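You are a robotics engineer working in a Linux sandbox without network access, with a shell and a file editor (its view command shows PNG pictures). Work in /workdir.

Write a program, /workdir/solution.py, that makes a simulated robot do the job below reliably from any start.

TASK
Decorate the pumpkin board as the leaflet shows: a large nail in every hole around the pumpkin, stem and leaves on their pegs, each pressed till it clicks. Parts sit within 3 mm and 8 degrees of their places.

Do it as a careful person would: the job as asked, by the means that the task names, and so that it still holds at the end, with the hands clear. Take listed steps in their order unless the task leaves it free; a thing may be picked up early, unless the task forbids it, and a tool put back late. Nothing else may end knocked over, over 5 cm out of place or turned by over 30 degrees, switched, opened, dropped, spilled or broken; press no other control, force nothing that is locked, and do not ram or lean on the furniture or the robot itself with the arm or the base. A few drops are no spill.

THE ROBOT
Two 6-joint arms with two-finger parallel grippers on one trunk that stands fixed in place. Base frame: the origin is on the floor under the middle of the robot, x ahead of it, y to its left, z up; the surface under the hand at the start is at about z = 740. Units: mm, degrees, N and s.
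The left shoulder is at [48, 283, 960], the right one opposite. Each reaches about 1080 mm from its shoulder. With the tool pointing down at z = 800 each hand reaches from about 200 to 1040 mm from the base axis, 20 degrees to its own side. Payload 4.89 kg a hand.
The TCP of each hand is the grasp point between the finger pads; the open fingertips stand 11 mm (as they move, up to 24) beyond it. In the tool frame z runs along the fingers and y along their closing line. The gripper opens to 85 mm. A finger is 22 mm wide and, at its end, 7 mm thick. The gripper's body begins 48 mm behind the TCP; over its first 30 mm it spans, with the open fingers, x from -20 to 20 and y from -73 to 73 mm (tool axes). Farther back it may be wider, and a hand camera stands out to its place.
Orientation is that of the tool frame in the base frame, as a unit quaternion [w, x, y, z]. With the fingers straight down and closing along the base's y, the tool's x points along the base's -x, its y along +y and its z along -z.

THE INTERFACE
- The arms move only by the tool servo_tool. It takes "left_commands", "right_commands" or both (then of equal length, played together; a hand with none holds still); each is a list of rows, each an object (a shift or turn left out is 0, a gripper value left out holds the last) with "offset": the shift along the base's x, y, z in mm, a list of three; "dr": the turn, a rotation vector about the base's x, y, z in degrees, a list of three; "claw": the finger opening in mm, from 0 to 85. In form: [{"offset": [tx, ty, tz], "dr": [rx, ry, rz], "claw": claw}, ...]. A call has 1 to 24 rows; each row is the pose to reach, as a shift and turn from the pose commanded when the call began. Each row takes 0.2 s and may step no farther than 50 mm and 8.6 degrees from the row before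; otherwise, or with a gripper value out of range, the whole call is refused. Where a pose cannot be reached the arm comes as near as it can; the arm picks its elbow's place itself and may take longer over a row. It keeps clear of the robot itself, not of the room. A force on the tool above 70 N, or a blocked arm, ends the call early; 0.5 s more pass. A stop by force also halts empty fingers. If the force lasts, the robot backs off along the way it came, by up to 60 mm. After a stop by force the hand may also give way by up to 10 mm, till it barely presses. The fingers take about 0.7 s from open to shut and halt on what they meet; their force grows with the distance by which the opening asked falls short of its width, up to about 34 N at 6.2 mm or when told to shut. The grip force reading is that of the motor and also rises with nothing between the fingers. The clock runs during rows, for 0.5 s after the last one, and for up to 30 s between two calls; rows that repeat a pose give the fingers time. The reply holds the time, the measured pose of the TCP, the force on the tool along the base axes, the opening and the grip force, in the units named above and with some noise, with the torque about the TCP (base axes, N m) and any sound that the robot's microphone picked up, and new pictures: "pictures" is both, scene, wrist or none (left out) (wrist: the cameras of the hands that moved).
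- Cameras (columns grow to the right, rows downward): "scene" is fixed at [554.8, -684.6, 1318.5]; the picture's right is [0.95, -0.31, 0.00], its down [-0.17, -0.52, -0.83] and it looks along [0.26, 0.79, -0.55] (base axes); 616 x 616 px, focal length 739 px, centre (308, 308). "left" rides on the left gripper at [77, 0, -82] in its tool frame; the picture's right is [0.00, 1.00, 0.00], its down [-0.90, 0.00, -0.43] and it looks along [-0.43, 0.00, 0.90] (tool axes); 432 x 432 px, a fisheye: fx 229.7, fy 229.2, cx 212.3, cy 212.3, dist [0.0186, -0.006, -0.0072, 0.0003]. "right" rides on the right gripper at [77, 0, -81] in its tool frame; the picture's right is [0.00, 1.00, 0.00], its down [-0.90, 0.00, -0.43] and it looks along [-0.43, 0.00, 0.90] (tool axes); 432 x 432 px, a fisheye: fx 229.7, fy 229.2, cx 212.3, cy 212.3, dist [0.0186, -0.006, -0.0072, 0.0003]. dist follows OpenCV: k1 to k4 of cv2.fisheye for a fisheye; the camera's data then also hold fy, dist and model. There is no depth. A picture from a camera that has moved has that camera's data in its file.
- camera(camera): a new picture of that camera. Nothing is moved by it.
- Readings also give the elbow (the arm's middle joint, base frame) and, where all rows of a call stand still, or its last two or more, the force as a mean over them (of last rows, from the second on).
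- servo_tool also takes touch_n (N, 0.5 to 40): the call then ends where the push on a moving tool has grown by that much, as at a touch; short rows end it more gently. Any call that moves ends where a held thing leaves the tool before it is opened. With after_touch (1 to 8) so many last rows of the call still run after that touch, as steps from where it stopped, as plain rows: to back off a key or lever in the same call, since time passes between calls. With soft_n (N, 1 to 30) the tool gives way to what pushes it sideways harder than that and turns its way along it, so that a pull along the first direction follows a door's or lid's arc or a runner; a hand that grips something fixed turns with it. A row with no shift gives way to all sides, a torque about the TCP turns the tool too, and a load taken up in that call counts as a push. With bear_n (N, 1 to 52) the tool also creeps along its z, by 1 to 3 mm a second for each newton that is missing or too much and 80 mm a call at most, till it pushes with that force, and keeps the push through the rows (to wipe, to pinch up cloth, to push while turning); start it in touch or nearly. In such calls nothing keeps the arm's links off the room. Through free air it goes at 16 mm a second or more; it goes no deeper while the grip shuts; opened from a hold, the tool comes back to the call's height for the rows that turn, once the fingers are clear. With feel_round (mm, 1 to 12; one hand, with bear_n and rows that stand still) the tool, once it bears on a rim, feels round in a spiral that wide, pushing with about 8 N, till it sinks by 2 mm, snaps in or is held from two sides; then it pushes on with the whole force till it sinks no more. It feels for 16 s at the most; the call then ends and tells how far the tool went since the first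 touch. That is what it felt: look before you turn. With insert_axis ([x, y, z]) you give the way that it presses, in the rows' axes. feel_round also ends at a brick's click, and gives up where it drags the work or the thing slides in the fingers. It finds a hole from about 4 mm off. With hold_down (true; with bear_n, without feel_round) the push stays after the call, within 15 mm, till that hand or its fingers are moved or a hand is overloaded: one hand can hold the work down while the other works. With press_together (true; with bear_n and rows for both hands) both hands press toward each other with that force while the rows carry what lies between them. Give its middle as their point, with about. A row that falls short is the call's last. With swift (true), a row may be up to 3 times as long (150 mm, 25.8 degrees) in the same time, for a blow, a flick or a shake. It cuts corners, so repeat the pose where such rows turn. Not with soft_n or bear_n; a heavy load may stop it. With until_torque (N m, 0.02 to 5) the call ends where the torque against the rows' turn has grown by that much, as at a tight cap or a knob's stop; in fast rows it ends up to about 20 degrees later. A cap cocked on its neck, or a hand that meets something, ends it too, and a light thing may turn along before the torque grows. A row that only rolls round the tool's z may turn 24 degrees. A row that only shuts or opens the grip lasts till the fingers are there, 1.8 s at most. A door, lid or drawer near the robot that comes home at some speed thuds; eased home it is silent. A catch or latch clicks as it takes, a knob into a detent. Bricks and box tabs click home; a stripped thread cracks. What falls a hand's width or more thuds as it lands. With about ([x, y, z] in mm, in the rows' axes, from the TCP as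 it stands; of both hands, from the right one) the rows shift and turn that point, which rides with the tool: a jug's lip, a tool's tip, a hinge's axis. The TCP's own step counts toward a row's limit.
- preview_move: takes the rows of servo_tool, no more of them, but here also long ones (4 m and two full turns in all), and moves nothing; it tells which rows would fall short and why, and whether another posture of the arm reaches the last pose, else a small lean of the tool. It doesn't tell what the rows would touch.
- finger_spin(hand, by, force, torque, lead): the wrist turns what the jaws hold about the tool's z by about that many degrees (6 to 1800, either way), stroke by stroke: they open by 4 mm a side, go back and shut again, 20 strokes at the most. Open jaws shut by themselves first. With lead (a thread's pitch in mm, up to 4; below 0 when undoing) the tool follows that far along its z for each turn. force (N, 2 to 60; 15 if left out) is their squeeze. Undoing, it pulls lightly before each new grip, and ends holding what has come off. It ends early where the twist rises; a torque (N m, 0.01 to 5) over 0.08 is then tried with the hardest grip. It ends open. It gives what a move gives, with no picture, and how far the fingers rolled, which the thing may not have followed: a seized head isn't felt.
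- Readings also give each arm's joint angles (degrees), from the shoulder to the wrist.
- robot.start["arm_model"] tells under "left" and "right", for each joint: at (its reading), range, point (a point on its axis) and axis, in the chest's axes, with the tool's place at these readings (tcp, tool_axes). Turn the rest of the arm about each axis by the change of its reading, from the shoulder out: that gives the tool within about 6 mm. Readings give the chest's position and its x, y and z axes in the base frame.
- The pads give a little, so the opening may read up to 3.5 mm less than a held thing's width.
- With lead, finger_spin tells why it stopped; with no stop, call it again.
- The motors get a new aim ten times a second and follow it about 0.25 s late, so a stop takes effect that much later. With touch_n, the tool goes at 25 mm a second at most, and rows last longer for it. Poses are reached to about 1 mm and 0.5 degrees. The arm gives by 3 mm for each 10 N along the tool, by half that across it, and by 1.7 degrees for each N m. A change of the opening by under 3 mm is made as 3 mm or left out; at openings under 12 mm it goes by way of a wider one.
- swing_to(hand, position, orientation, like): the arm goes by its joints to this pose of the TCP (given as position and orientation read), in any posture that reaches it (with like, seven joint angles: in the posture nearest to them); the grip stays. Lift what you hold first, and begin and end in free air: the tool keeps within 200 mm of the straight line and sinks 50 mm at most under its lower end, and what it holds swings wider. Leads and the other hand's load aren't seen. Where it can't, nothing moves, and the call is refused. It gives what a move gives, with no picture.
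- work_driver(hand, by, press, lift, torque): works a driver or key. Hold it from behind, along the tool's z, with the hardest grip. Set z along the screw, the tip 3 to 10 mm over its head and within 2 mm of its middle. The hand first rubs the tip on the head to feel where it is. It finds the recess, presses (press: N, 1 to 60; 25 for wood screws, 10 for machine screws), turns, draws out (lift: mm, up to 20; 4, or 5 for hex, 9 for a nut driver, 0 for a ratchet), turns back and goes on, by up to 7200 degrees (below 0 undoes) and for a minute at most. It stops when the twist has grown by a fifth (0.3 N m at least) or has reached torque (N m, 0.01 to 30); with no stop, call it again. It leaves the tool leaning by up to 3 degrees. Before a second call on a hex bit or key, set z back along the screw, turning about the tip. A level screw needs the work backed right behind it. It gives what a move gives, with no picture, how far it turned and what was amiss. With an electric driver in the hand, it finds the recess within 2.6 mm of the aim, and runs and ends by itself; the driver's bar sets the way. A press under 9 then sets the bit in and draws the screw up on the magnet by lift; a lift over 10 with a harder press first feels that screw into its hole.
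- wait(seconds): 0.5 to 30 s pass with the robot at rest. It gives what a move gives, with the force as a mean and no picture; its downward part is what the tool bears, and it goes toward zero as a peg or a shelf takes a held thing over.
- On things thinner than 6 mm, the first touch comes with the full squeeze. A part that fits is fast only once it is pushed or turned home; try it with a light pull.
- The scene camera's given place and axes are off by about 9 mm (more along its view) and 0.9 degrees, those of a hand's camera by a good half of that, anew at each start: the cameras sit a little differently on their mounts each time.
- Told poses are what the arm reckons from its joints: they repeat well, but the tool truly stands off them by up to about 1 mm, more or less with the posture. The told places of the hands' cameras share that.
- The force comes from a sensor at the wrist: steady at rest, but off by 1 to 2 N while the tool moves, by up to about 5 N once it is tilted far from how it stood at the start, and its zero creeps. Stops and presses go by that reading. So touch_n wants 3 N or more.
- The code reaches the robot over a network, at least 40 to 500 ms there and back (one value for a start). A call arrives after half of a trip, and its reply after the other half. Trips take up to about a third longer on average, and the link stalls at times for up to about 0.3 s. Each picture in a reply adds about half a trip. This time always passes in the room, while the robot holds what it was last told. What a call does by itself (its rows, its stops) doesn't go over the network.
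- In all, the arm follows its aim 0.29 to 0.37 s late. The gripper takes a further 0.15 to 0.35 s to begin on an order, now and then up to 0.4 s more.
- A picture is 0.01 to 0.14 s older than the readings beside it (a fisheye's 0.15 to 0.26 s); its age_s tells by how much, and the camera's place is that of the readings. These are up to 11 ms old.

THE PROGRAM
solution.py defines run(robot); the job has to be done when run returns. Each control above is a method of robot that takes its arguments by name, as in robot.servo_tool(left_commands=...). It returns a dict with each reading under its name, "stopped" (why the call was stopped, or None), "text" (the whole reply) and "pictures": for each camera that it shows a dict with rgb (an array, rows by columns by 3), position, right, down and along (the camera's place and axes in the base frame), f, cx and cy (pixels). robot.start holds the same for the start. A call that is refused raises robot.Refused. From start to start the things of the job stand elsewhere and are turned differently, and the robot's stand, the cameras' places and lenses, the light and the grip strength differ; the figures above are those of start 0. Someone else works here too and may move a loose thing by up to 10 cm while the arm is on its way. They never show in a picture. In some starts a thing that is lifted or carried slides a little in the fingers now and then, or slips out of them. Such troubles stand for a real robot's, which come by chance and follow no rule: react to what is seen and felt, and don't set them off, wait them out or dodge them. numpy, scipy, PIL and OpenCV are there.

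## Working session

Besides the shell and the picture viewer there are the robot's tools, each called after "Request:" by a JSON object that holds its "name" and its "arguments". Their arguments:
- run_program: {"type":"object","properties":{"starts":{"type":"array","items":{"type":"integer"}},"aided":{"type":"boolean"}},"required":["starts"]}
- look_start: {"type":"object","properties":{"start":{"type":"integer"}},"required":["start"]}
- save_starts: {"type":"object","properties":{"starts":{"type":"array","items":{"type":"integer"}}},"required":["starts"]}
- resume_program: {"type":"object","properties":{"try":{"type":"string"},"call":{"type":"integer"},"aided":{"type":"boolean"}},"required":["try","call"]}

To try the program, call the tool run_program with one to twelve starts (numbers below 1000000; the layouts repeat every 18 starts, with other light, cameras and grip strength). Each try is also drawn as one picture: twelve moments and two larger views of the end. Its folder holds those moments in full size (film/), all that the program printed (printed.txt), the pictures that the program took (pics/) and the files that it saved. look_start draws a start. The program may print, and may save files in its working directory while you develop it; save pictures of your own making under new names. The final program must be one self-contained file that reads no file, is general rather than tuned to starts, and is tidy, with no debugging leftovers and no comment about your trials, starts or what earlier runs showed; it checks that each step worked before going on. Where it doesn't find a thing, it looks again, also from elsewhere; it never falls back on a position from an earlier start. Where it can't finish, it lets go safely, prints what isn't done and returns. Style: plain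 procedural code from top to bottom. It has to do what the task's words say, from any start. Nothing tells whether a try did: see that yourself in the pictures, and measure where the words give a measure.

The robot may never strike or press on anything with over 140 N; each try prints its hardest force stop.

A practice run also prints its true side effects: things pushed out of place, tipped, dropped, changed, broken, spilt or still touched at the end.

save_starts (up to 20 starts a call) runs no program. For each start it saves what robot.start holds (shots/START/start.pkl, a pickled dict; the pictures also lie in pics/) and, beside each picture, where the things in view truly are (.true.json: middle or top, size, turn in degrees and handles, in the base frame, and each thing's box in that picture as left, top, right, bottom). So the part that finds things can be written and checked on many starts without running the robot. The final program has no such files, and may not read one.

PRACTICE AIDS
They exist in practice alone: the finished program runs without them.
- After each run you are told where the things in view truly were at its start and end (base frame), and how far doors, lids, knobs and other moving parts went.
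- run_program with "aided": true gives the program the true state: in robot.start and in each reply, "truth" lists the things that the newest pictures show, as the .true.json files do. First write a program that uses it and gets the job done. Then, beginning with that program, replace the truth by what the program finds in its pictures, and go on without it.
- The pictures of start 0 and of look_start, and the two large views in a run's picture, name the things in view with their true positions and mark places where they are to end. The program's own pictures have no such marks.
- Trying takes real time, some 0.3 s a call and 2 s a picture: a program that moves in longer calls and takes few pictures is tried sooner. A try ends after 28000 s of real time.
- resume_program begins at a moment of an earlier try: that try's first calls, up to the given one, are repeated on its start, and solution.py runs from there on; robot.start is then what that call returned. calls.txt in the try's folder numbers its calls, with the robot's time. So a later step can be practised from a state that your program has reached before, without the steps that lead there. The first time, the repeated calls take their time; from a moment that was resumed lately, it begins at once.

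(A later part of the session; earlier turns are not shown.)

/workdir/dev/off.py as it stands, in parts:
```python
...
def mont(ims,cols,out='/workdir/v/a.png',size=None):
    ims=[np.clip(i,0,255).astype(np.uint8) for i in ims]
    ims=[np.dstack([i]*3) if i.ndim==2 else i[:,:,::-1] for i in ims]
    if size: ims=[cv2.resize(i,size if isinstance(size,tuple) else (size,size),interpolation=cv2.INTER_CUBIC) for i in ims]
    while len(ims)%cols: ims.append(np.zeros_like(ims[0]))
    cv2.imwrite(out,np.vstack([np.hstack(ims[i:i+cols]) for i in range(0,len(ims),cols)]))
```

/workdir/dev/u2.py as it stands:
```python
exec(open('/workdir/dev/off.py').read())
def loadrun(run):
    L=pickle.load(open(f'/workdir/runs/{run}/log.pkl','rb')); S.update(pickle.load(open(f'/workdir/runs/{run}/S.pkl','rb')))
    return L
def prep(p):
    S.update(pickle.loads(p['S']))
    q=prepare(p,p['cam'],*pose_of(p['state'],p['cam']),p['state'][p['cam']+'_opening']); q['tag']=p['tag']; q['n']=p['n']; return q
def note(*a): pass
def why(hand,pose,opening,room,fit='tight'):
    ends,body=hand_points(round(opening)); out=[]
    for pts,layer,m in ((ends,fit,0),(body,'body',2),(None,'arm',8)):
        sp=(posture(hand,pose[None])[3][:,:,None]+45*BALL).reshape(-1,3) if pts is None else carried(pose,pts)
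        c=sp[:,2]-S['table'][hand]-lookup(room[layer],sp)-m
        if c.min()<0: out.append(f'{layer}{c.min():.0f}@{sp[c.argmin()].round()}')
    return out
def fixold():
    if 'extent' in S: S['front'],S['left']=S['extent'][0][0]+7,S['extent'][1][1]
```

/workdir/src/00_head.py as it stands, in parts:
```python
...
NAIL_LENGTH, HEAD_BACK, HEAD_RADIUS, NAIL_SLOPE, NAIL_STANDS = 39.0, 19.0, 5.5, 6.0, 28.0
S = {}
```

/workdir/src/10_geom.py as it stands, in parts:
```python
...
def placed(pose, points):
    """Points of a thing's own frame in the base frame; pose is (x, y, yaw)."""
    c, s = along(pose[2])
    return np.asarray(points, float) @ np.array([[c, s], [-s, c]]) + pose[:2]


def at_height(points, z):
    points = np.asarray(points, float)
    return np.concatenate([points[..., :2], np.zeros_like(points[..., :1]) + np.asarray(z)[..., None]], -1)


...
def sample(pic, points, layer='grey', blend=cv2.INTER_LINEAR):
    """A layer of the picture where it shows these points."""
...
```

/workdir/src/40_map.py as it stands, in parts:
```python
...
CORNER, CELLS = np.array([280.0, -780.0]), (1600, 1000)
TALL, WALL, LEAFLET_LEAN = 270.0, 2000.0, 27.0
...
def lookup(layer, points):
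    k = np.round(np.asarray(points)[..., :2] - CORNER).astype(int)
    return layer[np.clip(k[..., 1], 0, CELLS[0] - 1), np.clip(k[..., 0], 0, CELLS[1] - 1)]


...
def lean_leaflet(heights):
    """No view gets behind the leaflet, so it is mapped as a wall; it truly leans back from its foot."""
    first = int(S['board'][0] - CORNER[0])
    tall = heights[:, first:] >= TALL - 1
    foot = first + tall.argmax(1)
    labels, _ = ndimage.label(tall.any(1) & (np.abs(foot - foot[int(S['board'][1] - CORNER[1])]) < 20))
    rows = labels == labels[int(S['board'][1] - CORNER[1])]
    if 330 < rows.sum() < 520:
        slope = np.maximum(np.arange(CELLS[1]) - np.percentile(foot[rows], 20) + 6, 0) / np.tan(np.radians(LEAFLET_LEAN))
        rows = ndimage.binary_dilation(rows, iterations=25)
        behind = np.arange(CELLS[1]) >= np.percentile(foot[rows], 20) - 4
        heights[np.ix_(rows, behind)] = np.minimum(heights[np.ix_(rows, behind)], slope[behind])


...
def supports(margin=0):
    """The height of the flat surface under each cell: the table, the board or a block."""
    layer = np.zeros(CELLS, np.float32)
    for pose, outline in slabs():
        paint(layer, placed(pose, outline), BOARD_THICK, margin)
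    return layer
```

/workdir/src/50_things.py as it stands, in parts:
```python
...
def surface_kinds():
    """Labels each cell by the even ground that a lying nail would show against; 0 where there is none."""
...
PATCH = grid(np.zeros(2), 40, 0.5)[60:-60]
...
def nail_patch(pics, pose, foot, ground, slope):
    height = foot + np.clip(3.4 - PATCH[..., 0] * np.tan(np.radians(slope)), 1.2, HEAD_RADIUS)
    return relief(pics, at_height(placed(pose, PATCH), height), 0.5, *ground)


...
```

View /workdir/v/a.png

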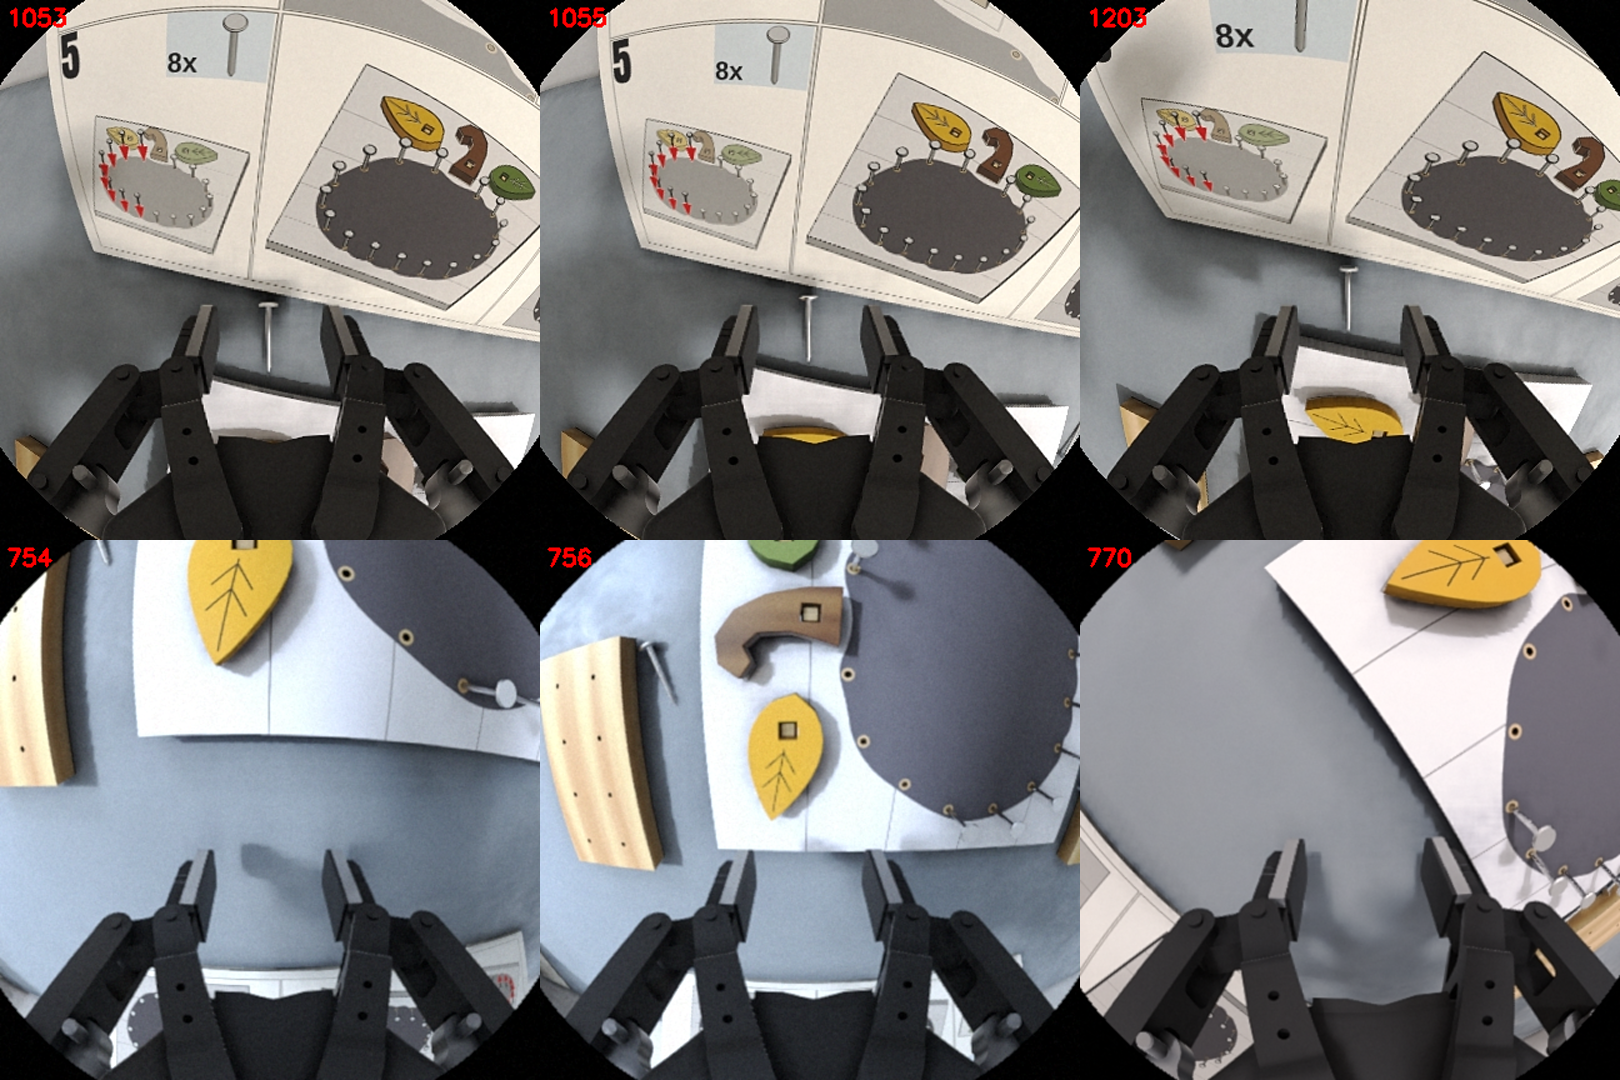

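```bash
cd /workdir; python3 - <<'E'
def sub(f,a,b):
    s=open(f).read(); assert s.count(a)==1,(f,a,s.count(a)); open(f,'w').write(s.replace(a,b))
sub('src/40_map.py',"""        slope = np.maximum(np.arange(CELLS[1]) - np.percentile(foot[rows], 20) + 6, 0) / np.tan(np.radians(LEAFLET_LEAN))
        rows = ndimage.binary_dilation(rows, iterations=25)
        behind = np.arange(CELLS[1]) >= np.percentile(foot[rows], 20) - 4
        heights[np.ix_(rows, behind)] = np.minimum(heights[np.ix_(rows, behind)], slope[behind])
""","""        depth = np.arange(CELLS[1]) - np.percentile(foot[rows], 20) + 6
        region = np.ix_(ndimage.binary_dilation(rows, iterations=25), depth > -20)
        heights[region] = np.minimum(heights[region], np.maximum(depth[depth > -20], 0) / np.tan(np.radians(LEAFLET_LEAN)))
""")
E
cat > dev/u9.py <<'E'
exec(open('/workdir/dev/u2.py').read())
cases=[('014_start0',(1053,1055),(961.3,107.6,192.5)),('014_start3',(754,756),(710,-126,21)),('014_start3',(940,942),(710,-126,21)),
('014_start3',(234,236),(746.7,188.6,177)),('014_start3',(935,937),(746.7,188.6,177)),('014_start3',(774,776),(697.2,190.3,174.3)),('014_start5',(1206,1208),(708,168,40)),
('014_start3',(754,756),(774.2,-41.3,325)),('014_start3',(766,768),(794,5.4,180.4))]
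rows=[]; last=None
for run,ns,pose in cases:
    if run!=last: L=loadrun(run); fixold(); last=run
    pics=[prep(p) for p in L if ns[0]-1<=p['n']<=ns[1]]
    pose=np.array(pose); ground=surface_kinds(),supports(1); foot=float(lookup(ground[1],pose))
    m,w=nail_patch(pics,pose,foot,ground,NAIL_SLOPE)
    ims=[np.dstack([128+m*400]*3)*np.where(w[...,None]>0,1,[1,.5,.5])]
    for q in pics[:2]:
        ims.append(sample(q,at_height(placed(pose,PATCH),S['table'][q['hand']]+foot+4),'rgb',cv2.INTER_CUBIC))
    while len(ims)<3: ims.append(ims[0]*0)
    rows+=ims
mont(rows,3,size=(161*3,41*3))
E
python3 dev/u9.py
```

```text
(no output)
```

View /workdir/v/a.png

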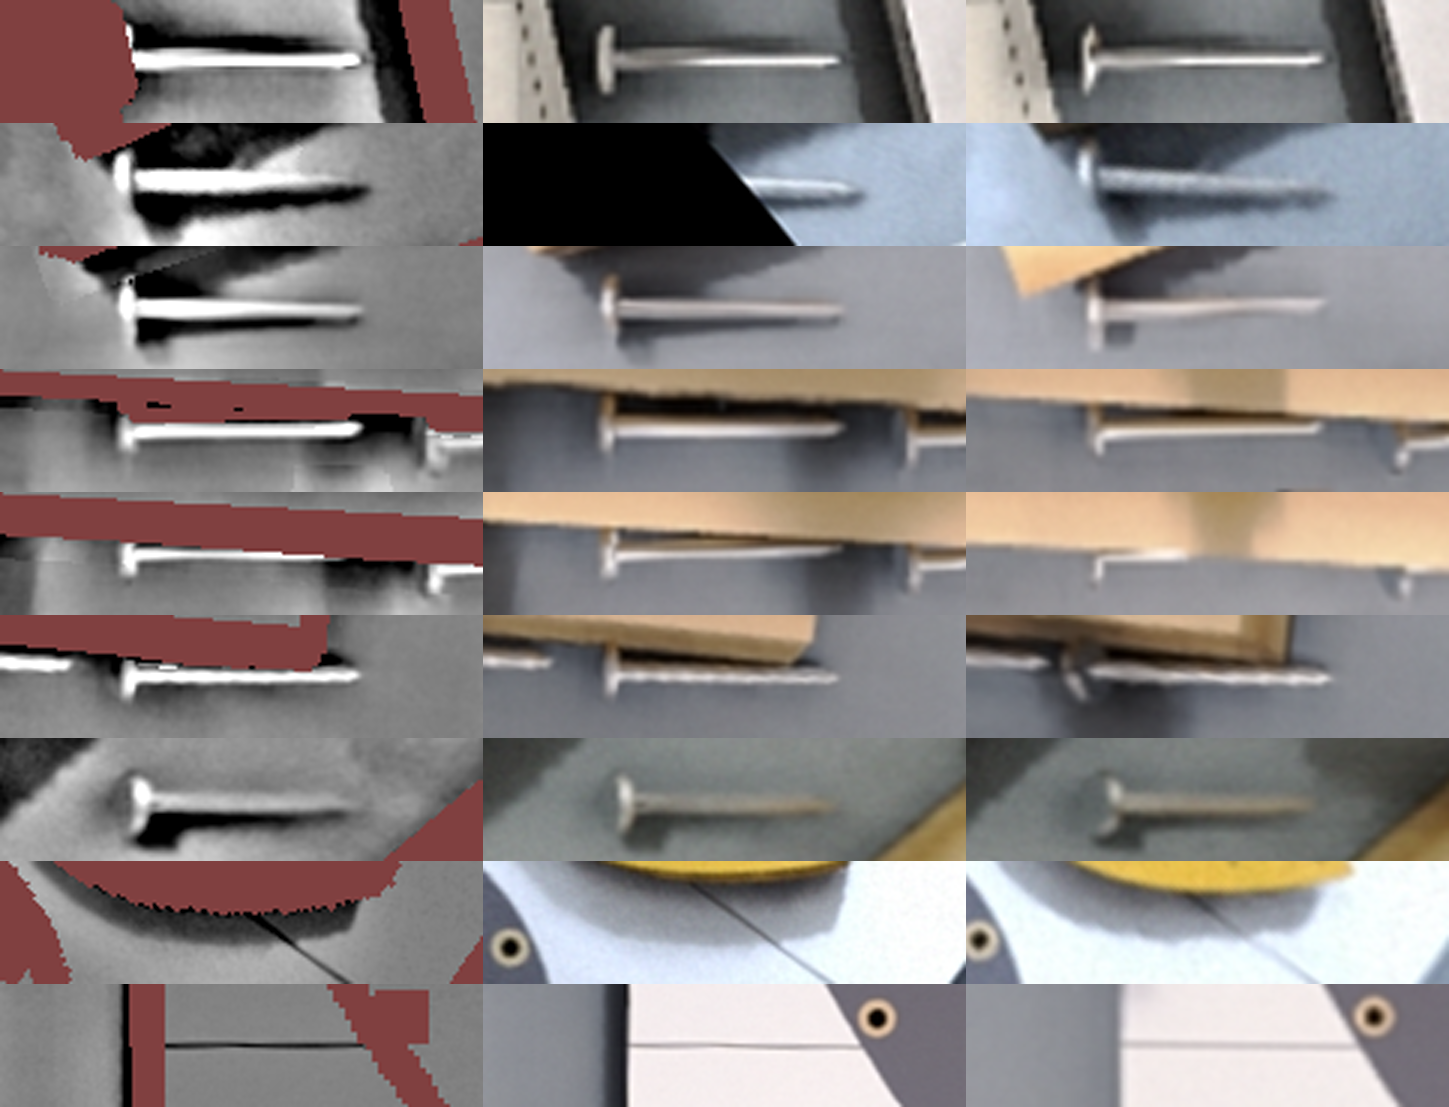

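```bash
cd /workdir; ls; ls src dev; wc -l src/*.py; cat dev/b.sh; ls runs | tail -20
```

```text
__pycache__
dev
pics
runs
shots
solution.py
src
start0
v
dev:
b.sh
cal.pkl
cal1.py
cal2.py
cal7.pkl
conv.py
e1.py
e2.py
e3.py
e4.py
e5.py
e6.py
e7.py
e8.py
e9.py
hook.py
kin.py
lib.py
map0.pkl
map1.pkl
map10.pkl
map11.pkl
map12.pkl
map13.pkl
map14.pkl
map15.pkl
map16.pkl
map17.pkl
map2.pkl
map3.pkl
map4.pkl
map5.pkl
map6.pkl
map7.pkl
map8.pkl
map9.pkl
mk.sh
mont.py
obs.pkl
off.py
p8.sh
par.sh
patcha.pkl
patchb.pkl
rect1.py
t.py
t1.py
t10.py
t11.py
t12.py
t13.py
t14.py
t15.py
t16.py
t17.py
t18.py
t19.py
t2.py
t20.py
t3.py
t4.py
t5.py
t6.py
t7.py
t8.py
t9.py
tail.py
things0.pkl
things1.pkl
things10.pkl
things11.pkl
things12.pkl
things13.pkl
things14.pkl
things15.pkl
things16.pkl
things17.pkl
things2.pkl
things3.pkl
things4.pkl
things5.pkl
things6.pkl
things7.pkl
things8.pkl
things9.pkl
u1.py
u2.py
u3.py
u4.py
u5.py
u6.py
u7.py
u8.py
u9.py
vis.py

src:
00_head.py
10_geom.py
30_board.py
40_map.py
50_things.py
60_plan.py
65_grips.py
70_arm.py
75_survey.py
80_act.py
90_run.py
   44 src/00_head.py
  148 src/10_geom.py
  156 src/30_board.py
  204 src/40_map.py
  257 src/50_things.py
  164 src/60_plan.py
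  180 src/65_grips.py
  119 src/70_arm.py
  144 src/75_survey.py
  277 src/80_act.py
   92 src/90_run.py
 1785 total
#!/bin/bash
cd /workdir; cat src/[0-8]*.py dev/hook.py "$@" > solution.py; python3 -m py_compile solution.py
010_start7
010_start8
011_start10
011_start11
011_start12
011_start13
011_start14
011_start15
011_start16
011_start17
011_start9
012_start2
012_start8
013_start7
014_start0
014_start1
014_start3
014_start4
014_start5
014_start6
```

```bash
cd /workdir; cat src/00_head.py src/10_geom.py src/30_board.py
```

```text
"""Decorates the pumpkin board: stem, leaves, the right eight nails, then the left eight.

Units are mm, degrees and N. A hand's attitude is (yaw, tilt): yaw about the vertical, tilt about
the fingers' closing line, positive where the hand's camera goes up.
"""
from functools import lru_cache
from itertools import islice

import cv2
import numpy as np
from scipy import ndimage
from scipy.optimize import least_squares
from scipy.spatial.transform import Rotation

HANDS = ('right', 'left')
SIDE = {'right': -1, 'left': 1}
UP = np.array([0.0, 0.0, 1.0])

# The kit, in the board's frame: origin in the board's middle, the stem toward +y.
BOARD_HALF, BOARD_THICK = 125.0, 18.0
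HOLES = np.array([
    (26.75, 53.2), (58.44, 44.05), (83.4, 20.77), (96.23, -10.18), (91.62, -43.75), (75.33, -73.31),
    (45.78, -88.27), (13.99, -94.16), (-19.61, -93.68), (-51.39, -91.79), (-79.91, -73.62),
    (-96.27, -43.92), (-97.33, -10.3), (-82.4, 20.4), (-60.0, 45.38), (-27.31, 54.77)])
PUMPKIN_MIDDLE = np.array([0.0, -20.0])
PUMPKIN_RADII = np.array([
    102.2, 102.0, 101.6, 100.4, 98.3, 96.0, 93.9, 92.9, 88.4, 85.3, 82.0, 82.8, 81.8, 78.4, 74.8,
    73.7, 74.9, 78.7, 83.0, 84.5, 86.6, 90.0, 93.2, 94.7, 95.7, 95.9, 96.9, 98.4, 100.7, 103.0,
    104.8, 105.7, 105.1, 104.8, 103.9, 103.2, 101.8, 99.7, 97.9, 95.5, 89.3, 89.7, 86.4, 82.1, 83.8,
    83.6, 81.5, 83.8, 87.3, 88.2, 88.3, 90.0, 94.8, 97.2, 98.3, 98.6, 99.4, 100.3, 100.9, 101.3])

PART_THICK, PEG_TALL, PEG_HALF = 12.0, 9.0, 4.0
PEGS = {'stem': np.array([-0.5, 73.4]), 'yellow leaf': np.array([-53.4, 82.3]), 'green leaf': np.array([39.6, 85.4])}
STEM_CORNERS = np.array([
    (-14.3, 60.2), (13.5, 60.2), (11.8, 76), (7.8, 93), (0.5, 106.5), (-10.8, 114.5), (-24.5, 112.3),
    (-31.3, 102.4), (-23.5, 97.5), (-16.5, 101.3), (-10.3, 95.2), (-9.7, 79)])
LEAF_ENDS = {'yellow leaf': np.array([(-36.7, 79.5), (-99.5, 92.2)]), 'green leaf': np.array([(22.8, 81.4), (84.8, 96.0)])}
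LEAF_HALF_WIDTHS = np.array([0, 8.5, 13.4, 15.8, 16.9, 16.8, 16.4, 14.5, 12.8, 10.2, 7.3, 4.0, 0])
BLOCK = np.array([(-74, -36), (74, -36), (74, 36), (-74, 36)], float)
SQUARE = np.array([(-1, -1), (1, -1), (1, 1), (-1, 1)], float)
NAIL_LENGTH, HEAD_BACK, HEAD_RADIUS, NAIL_SLOPE, NAIL_STANDS = 39.0, 19.0, 5.5, 6.0, 28.0

S = {}


# ---------------------------------------------------------------- geometry and cameras

def turn(vector):
    return Rotation.from_rotvec(np.asarray(vector, float), degrees=True).as_matrix()


def attitude(yaw, tilt):
    """The tool's axes, as columns."""
    yaw, tilt = np.broadcast_arrays(np.radians(yaw), np.radians(tilt))
    c, s, ct, st = np.cos(yaw), np.sin(yaw), np.cos(tilt), np.sin(tilt)
    rows = [-c * ct, -s, -c * st, -s * ct, c, -s * st, st, 0 * st, -ct]
    return np.stack(rows, -1).reshape(yaw.shape + (3, 3))


def wrap(angle):
    return (angle + 180) % 360 - 180


def along(heading):
    a = np.radians(heading)
    return np.stack([np.cos(a), np.sin(a)], -1)


def heading_of(vector):
    return np.degrees(np.arctan2(vector[1], vector[0]))


def placed(pose, points):
    """Points of a thing's own frame in the base frame; pose is (x, y, yaw)."""
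    c, s = along(pose[2])
    return np.asarray(points, float) @ np.array([[c, s], [-s, c]]) + pose[:2]


def at_height(points, z):
    points = np.asarray(points, float)
    return np.concatenate([points[..., :2], np.zeros_like(points[..., :1]) + np.asarray(z)[..., None]], -1)


def normals_of(outline):
    tangent = np.roll(outline, -1, 0) - np.roll(outline, 1, 0)
    return np.c_[tangent[:, 1], -tangent[:, 0]] / np.linalg.norm(tangent, axis=1)[:, None]


def edge_points(outline, spacing):
    """Points along the sides of an anticlockwise outline, with their outward normals."""
    points, normals = [], []
    for a, b in zip(outline, np.roll(outline, -1, 0)):
        length = np.linalg.norm(b - a)
        n = max(1, round(length / spacing))
        points += [a + (b - a) * (k + 0.5) / n for k in range(n)]
        normals += [np.array([b[1] - a[1], a[0] - b[0]]) / length] * n
    return np.array(points), np.array(normals)


def camera_of(pic, mount=None):
    """The camera's place and axes, corrected for how it truly sits on its mount."""
    mount = S['mount'][pic['hand']] if mount is None else mount
    key = tuple(mount)
    if pic.get('key') != key:
        pic['key'] = key
        pic['camera'] = pic['place'] + pic['axes'] @ mount[:3], pic['axes'] @ turn(mount[3:])
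    return pic['camera']


def stretch(pic, angle):
    k, a = pic['dist'], angle * angle
    return 1 + a * (k[0] + a * (k[1] + a * (k[2] + a * k[3])))


def project(pic, points, mount=None):
    place, axes = camera_of(pic, mount)
    q = (np.asarray(points, float) - place) @ axes
    r = np.hypot(q[..., 0], q[..., 1]) + 1e-9
    angle = np.minimum(np.arctan2(r, q[..., 2]), 1.45)
    s = angle * stretch(pic, angle) / r
    return np.stack([pic['cx'] + pic['f'] * s * q[..., 0], pic['cy'] + pic['fy'] * s * q[..., 1]], -1)


def sample(pic, points, layer='grey', blend=cv2.INTER_LINEAR):
    """A layer of the picture where it shows these points."""
    uv = project(pic, points).astype(np.float32)
    shape = uv.shape[:-1]
    flat = uv.reshape(-1, 2)
    padded = np.concatenate([flat, np.zeros((-len(flat) % 512, 2), np.float32)]).reshape(-1, 512, 2)
    out = cv2.remap(pic[layer], padded, None, blend)
    return out.reshape(-1, *out.shape[2:])[:len(flat)].reshape(shape + out.shape[2:])


def visible(pic, points):
    return sample(pic, points, 'clear', cv2.INTER_NEAREST) > 0


def grid(middle, half, step):
    """A square of points; columns run along x, rows along y."""
    a = np.arange(-round(half / step), round(half / step) + 1) * step
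    return np.stack(np.meshgrid(a, a), -1) + middle[:2]


def fingertip(opening):
    return np.sqrt(57.5 ** 2 - (opening / 2 - 5.5) ** 2) - 33.0


def finger_boxes(opening):
    """The fingers and their links as boxes (x0, x1, y0, y1, z0, z1) in the tool frame."""
    y, tip = opening / 2, fingertip(opening)
    boxes = [(-11, 11, y, y + 7, tip - 20, tip), (-12, 12, y, y + 13, tip - 36, tip - 20),
             (-19, 19, y, y + 16, tip - 54, tip - 36), (-14, 14, y + 10, y + 32, -95, tip - 42)]
    return boxes + [(x0, x1, -y1, -y0, z0, z1) for x0, x1, y0, y1, z0, z1 in boxes]


def corners_of(box):
    return np.array([(x, y, z) for x in box[:2] for y in box[2:4] for z in box[4:]], float)


def hull_of(pic, points):
    return cv2.convexHull(np.round(project(pic, points)).astype(np.int32))


def prepare(raw, hand, position, axes, opening):
    """A picture with its layers, and with the fingers and the lens's rim masked."""
    rgb = np.asarray(raw['rgb'], np.float32)
    u, _, vt = np.linalg.svd(np.array([raw['right'], raw['down'], raw['along']], float).T)
    logs = np.log(cv2.GaussianBlur(rgb, (0, 0), 0.8) + 8)
    glare = np.clip((rgb.mean(2, keepdims=True) - 215) / 25, 0, 1)
    pic = dict(hand=hand, place=np.array(raw['position'], float), axes=u @ vt, rgb=rgb, grey=rgb.mean(2),
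               warm=1.5 * rgb[..., 0] - 0.5 * rgb[..., 2], hue=logs[..., :2] - logs[..., 1:] + 0.04 * glare,
               tool=(position, axes), opening=opening,
               **{k: raw[k] for k in ('f', 'fy', 'cx', 'cy', 'dist')})
    mask_fingers(pic)
    return pic


def mask_fingers(pic):
    position, axes = pic['tool']
    rows, columns = np.indices(pic['grey'].shape)
    hidden = (np.hypot(columns - pic['cx'], rows - pic['cy']) > 1.08 * pic['f']).astype(np.uint8)
    hidden[[0, -1]] = hidden[:, [0, -1]] = 1
    y = pic['opening'] / 2
    shapes = [corners_of(box) for box in finger_boxes(pic['opening'])]
    shapes.append(corners_of((-25, 25, -75, 75, -90, -66)))
    for side in (-1, 1):
        shapes.append(np.r_[corners_of((-19, 19, side * 5, side * 20, -80, -72)),
                            corners_of((-19, 19, side * y, side * (y + 16), -40, -30))])
    for shape in shapes:
        cv2.fillConvexPoly(hidden, hull_of(pic, shape @ axes.T + position), 1)
    pic['clear'] = 1 - cv2.dilate(hidden, np.ones((7, 7), np.uint8))


# ---------------------------------------------------------------- the board

PUMPKIN = PUMPKIN_MIDDLE + PUMPKIN_RADII[:, None] * along(np.arange(60) * 6.0)
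PUMPKIN_NORMALS = normals_of(PUMPKIN)
RIM, RIM_NORMALS = edge_points(BOARD_HALF * SQUARE + (-0.95, 0.45), 16)
WHITE_EDGE, INTO_WHITE = np.r_[PUMPKIN, RIM], np.r_[PUMPKIN_NORMALS, -RIM_NORMALS]


def board_top(hand):
    return S['table'][hand] + BOARD_THICK


def board_template(yaw, step):
    """+1 where the board is white and -1 on the pumpkin, centred on the pumpkin."""
    half = round(125 / step)
    template = np.zeros((2 * half + 1, 2 * half + 1), np.float32)
    pose = np.array([0, 0, yaw])
    for outline, value in (((BOARD_HALF - 4) * SQUARE, 1), (PUMPKIN, -1)):
        points = placed(pose, outline - PUMPKIN_MIDDLE) / step + half
        cv2.fillPoly(template, [np.round(points * 16).astype(np.int32)], value, shift=4)
    return template


def search_board(pics, middle, half, yaws, step=3.0):
    """The pose at which the pictures look most like the board, and the correlation there."""
    points = grid(middle, half + 125, step)
    total, weight = np.zeros(points.shape[:2], np.float32), np.zeros(points.shape[:2], np.float32)
    for pic in pics:
        surface = at_height(points, board_top(pic['hand']))
        near = (np.linalg.norm(surface - pic['place'], axis=-1) / 300).astype(np.float32) ** -8
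        near *= visible(pic, surface)
        total += near * np.log(sample(pic, surface) + 10)
        weight += near
    seen = (weight > 0).astype(np.float32)
    image = total / (weight + 1e-12)
    best = (-1.0, None)
    for yaw in yaws:
        template = board_template(yaw, step)
        area = np.abs(template)
        n, t, i, ii, it = (cv2.matchTemplate(a, b, cv2.TM_CCORR) for a, b in (
            (seen, area), (seen, template), (image, area), (image * image, area), (image, template)))
        n = np.maximum(n, 1)
        spread = np.maximum(n - t * t / n, 0.25 * area.sum()) * np.maximum(ii - i * i / n, 0.01 * n)
        score = (it - i * t / n) / np.sqrt(spread)
        row, column = np.unravel_index(score.argmax(), score.shape)
        if score[row, column] > best[0]:
            centre = points[row + len(template) // 2, column + len(template) // 2]
            best = score[row, column], np.r_[placed(np.r_[centre, yaw], -PUMPKIN_MIDDLE), yaw]
    return best[1], best[0]


def edge_offsets(pic, points, normals, z, reach, layer='grey'):
    """How far along each normal the layer rises most steeply, and by how much it rises there."""
    steps = np.arange(-reach - 2.0, reach + 2.01, 0.25)
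    line = at_height(points[:, None] + steps[:, None] * normals[:, None], z)
    profile = sample(pic, line, layer, cv2.INTER_CUBIC)
    slope = ndimage.gaussian_filter1d(profile, 2.0, axis=1, order=1)
    k = 8 + slope[:, 8:-8].argmax(1)
    rows = np.arange(len(points))
    a, b, c = slope[rows, k - 1], slope[rows, k], slope[rows, k + 1]
    offset = steps[k] + 0.25 * np.clip(0.5 * (a - c) / np.minimum(a - 2 * b + c, -1e-6), -1, 1)
    rise = profile[rows, k + 8] - profile[rows, k - 8]
    return offset, np.where(visible(pic, line).all(1), rise, np.nan)


def find_ring(pic, point, reach):
    """The middle of an empty hole's ring near the point, or None."""
    step = 0.25
    r = np.linalg.norm(grid(np.zeros(2), 4.5, step), axis=-1)
    template = cv2.GaussianBlur(np.select([r < 1.7, r < 3.3], [-0.7, 1.0]).astype(np.float32), (0, 0), 2.0)
    z = board_top(pic['hand'])
    patch = at_height(grid(point, reach + 4.5, step), z)
    match = cv2.matchTemplate(sample(pic, patch, 'warm', cv2.INTER_CUBIC), template, cv2.TM_CCOEFF_NORMED)
    row, column = np.unravel_index(match.argmax(), match.shape)
    if match[row, column] < 0.62 or min(row, column) == 0 or max(row, column) == len(match) - 1:
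        return None
    around = (match[row, column - 1:column + 2], match[row - 1:row + 2, column])
    fine = np.array([0.5 * (a - c) / (a - 2 * b + c) for a, b, c in around])
    found = patch[row + len(r) // 2, column + len(r) // 2, :2] + step * fine
    return found if visible(pic, at_height(grid(found, 4, 4), z)).all() else None


def sharpness(pic, points):
    """How finely the picture resolves points of the board: 1 from close above, less from afar or aslant."""
    sight = pic['place'] - at_height(points, board_top(pic['hand']))
    return np.minimum(160 * sight[..., 2] / (sight ** 2).sum(-1), 1)


def fit_board(pic, pose, empty):
    """Fits the board to one picture by the edges of its white and the empty holes' rings; None if they disagree."""
    on_rim = np.arange(len(WHITE_EDGE)) >= len(PUMPKIN)
    rings = {}
    for reach in (7.0, 4.0, 2.0):
        points, normals = placed(pose, WHITE_EDGE), placed(np.r_[0, 0, pose[2]], INTO_WHITE)
        offset, rise = edge_offsets(pic, points, normals, board_top(pic['hand']), reach)
        weight = sharpness(pic, points) * np.where(on_rim, 0.7, 1)
        rise[on_rim & (((pic['place'][:2] - points) * normals).sum(1) < 0) | (weight < 0.12)] = np.nan
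        good = np.nan_to_num(rise) > 25
        if good.sum() < 16:
            return None
        target = points + offset[:, None] * normals
        if reach == 2.0:
            rings = {k: find_ring(pic, placed(pose, HOLES[k]), 2.5) for k in empty}
            rings = {k: ring for k, ring in rings.items() if ring is not None}
        start = pose

        def misfit(p):
            edges = (weight * ((placed(p, WHITE_EDGE) - target) * normals).sum(1))[good]
            holes = [4 * sharpness(pic, ring) * (placed(p, HOLES[k]) - ring) for k, ring in rings.items()]
            return np.concatenate([edges, *holes, 0.02 * (p - start)])

        fit = least_squares(misfit, pose, loss='cauchy' if reach < 5 else 'soft_l1', f_scale=0.6)
        pose = fit.x
    agreeing = np.abs(fit.fun[:good.sum()]) < np.minimum(0.6, 1.5 * weight[good])
    firmness = np.linalg.svd(normals[good][agreeing], compute_uv=False)
    return pose if agreeing.sum() >= max(16, 0.6 * np.isfinite(rise).sum()) and firmness[1] > 2 else None


def track_board(pic, pose, empty, reach=24):
    """Like fit_board, from a rougher pose."""
    fit = fit_board(pic, pose, empty)
    if fit is None or np.abs(fit - pose).max() > 3:
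        yaws = pose[2] + np.arange(-12, 13, 3.0)
        rough, _ = search_board([pic], placed(pose, PUMPKIN_MIDDLE), reach, yaws, 2.0)
        fit = fit_board(pic, rough, empty)
    return fit


def adjust_mount(hand, pics, pose):
    """Finds how the hand's camera sits, the table's height and the board's pose from views of the rings."""
    yaws = pose[2] + np.arange(-9, 10, 3.0)
    poses = [search_board([pic], placed(pose, PUMPKIN_MIDDLE), 30, yaws, 2.0)[0] for pic in pics]
    for reach in (10, 6, 3):
        views = []
        for pic, guess in zip(pics, poses):
            rings = {i: find_ring(pic, placed(guess, hole), reach) for i, hole in enumerate(HOLES)}
            rings = {i: ring for i, ring in rings.items() if ring is not None}
            if len(rings) >= 3:
                seen = project(pic, at_height(np.array(list(rings.values())), board_top(hand)))
                views.append((pic, HOLES[list(rings)], seen))
        if len(views) < min(5, len(pics)):
            return None

        def misfit(x):
            gaps = [project(pic, at_height(placed(x[6:9], holes), x[9] + BOARD_THICK), x[:6]) - seen
                    for pic, holes, seen in views]
            return np.r_[np.concatenate(gaps).ravel(), 0.02 * x[:3], 0.2 * x[3:6]]

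        fit = least_squares(misfit, np.r_[S['mount'][hand], pose, S['table'][hand]], loss='soft_l1', f_scale=0.3)
        S['mount'][hand], pose, S['table'][hand] = fit.x[:6], fit.x[6:9], fit.x[9]
        poses = [pose] * len(pics)
        for pic in pics:
            mask_fingers(pic)
    return pose if np.percentile(np.abs(fit.fun), 90) < 0.8 else None
```

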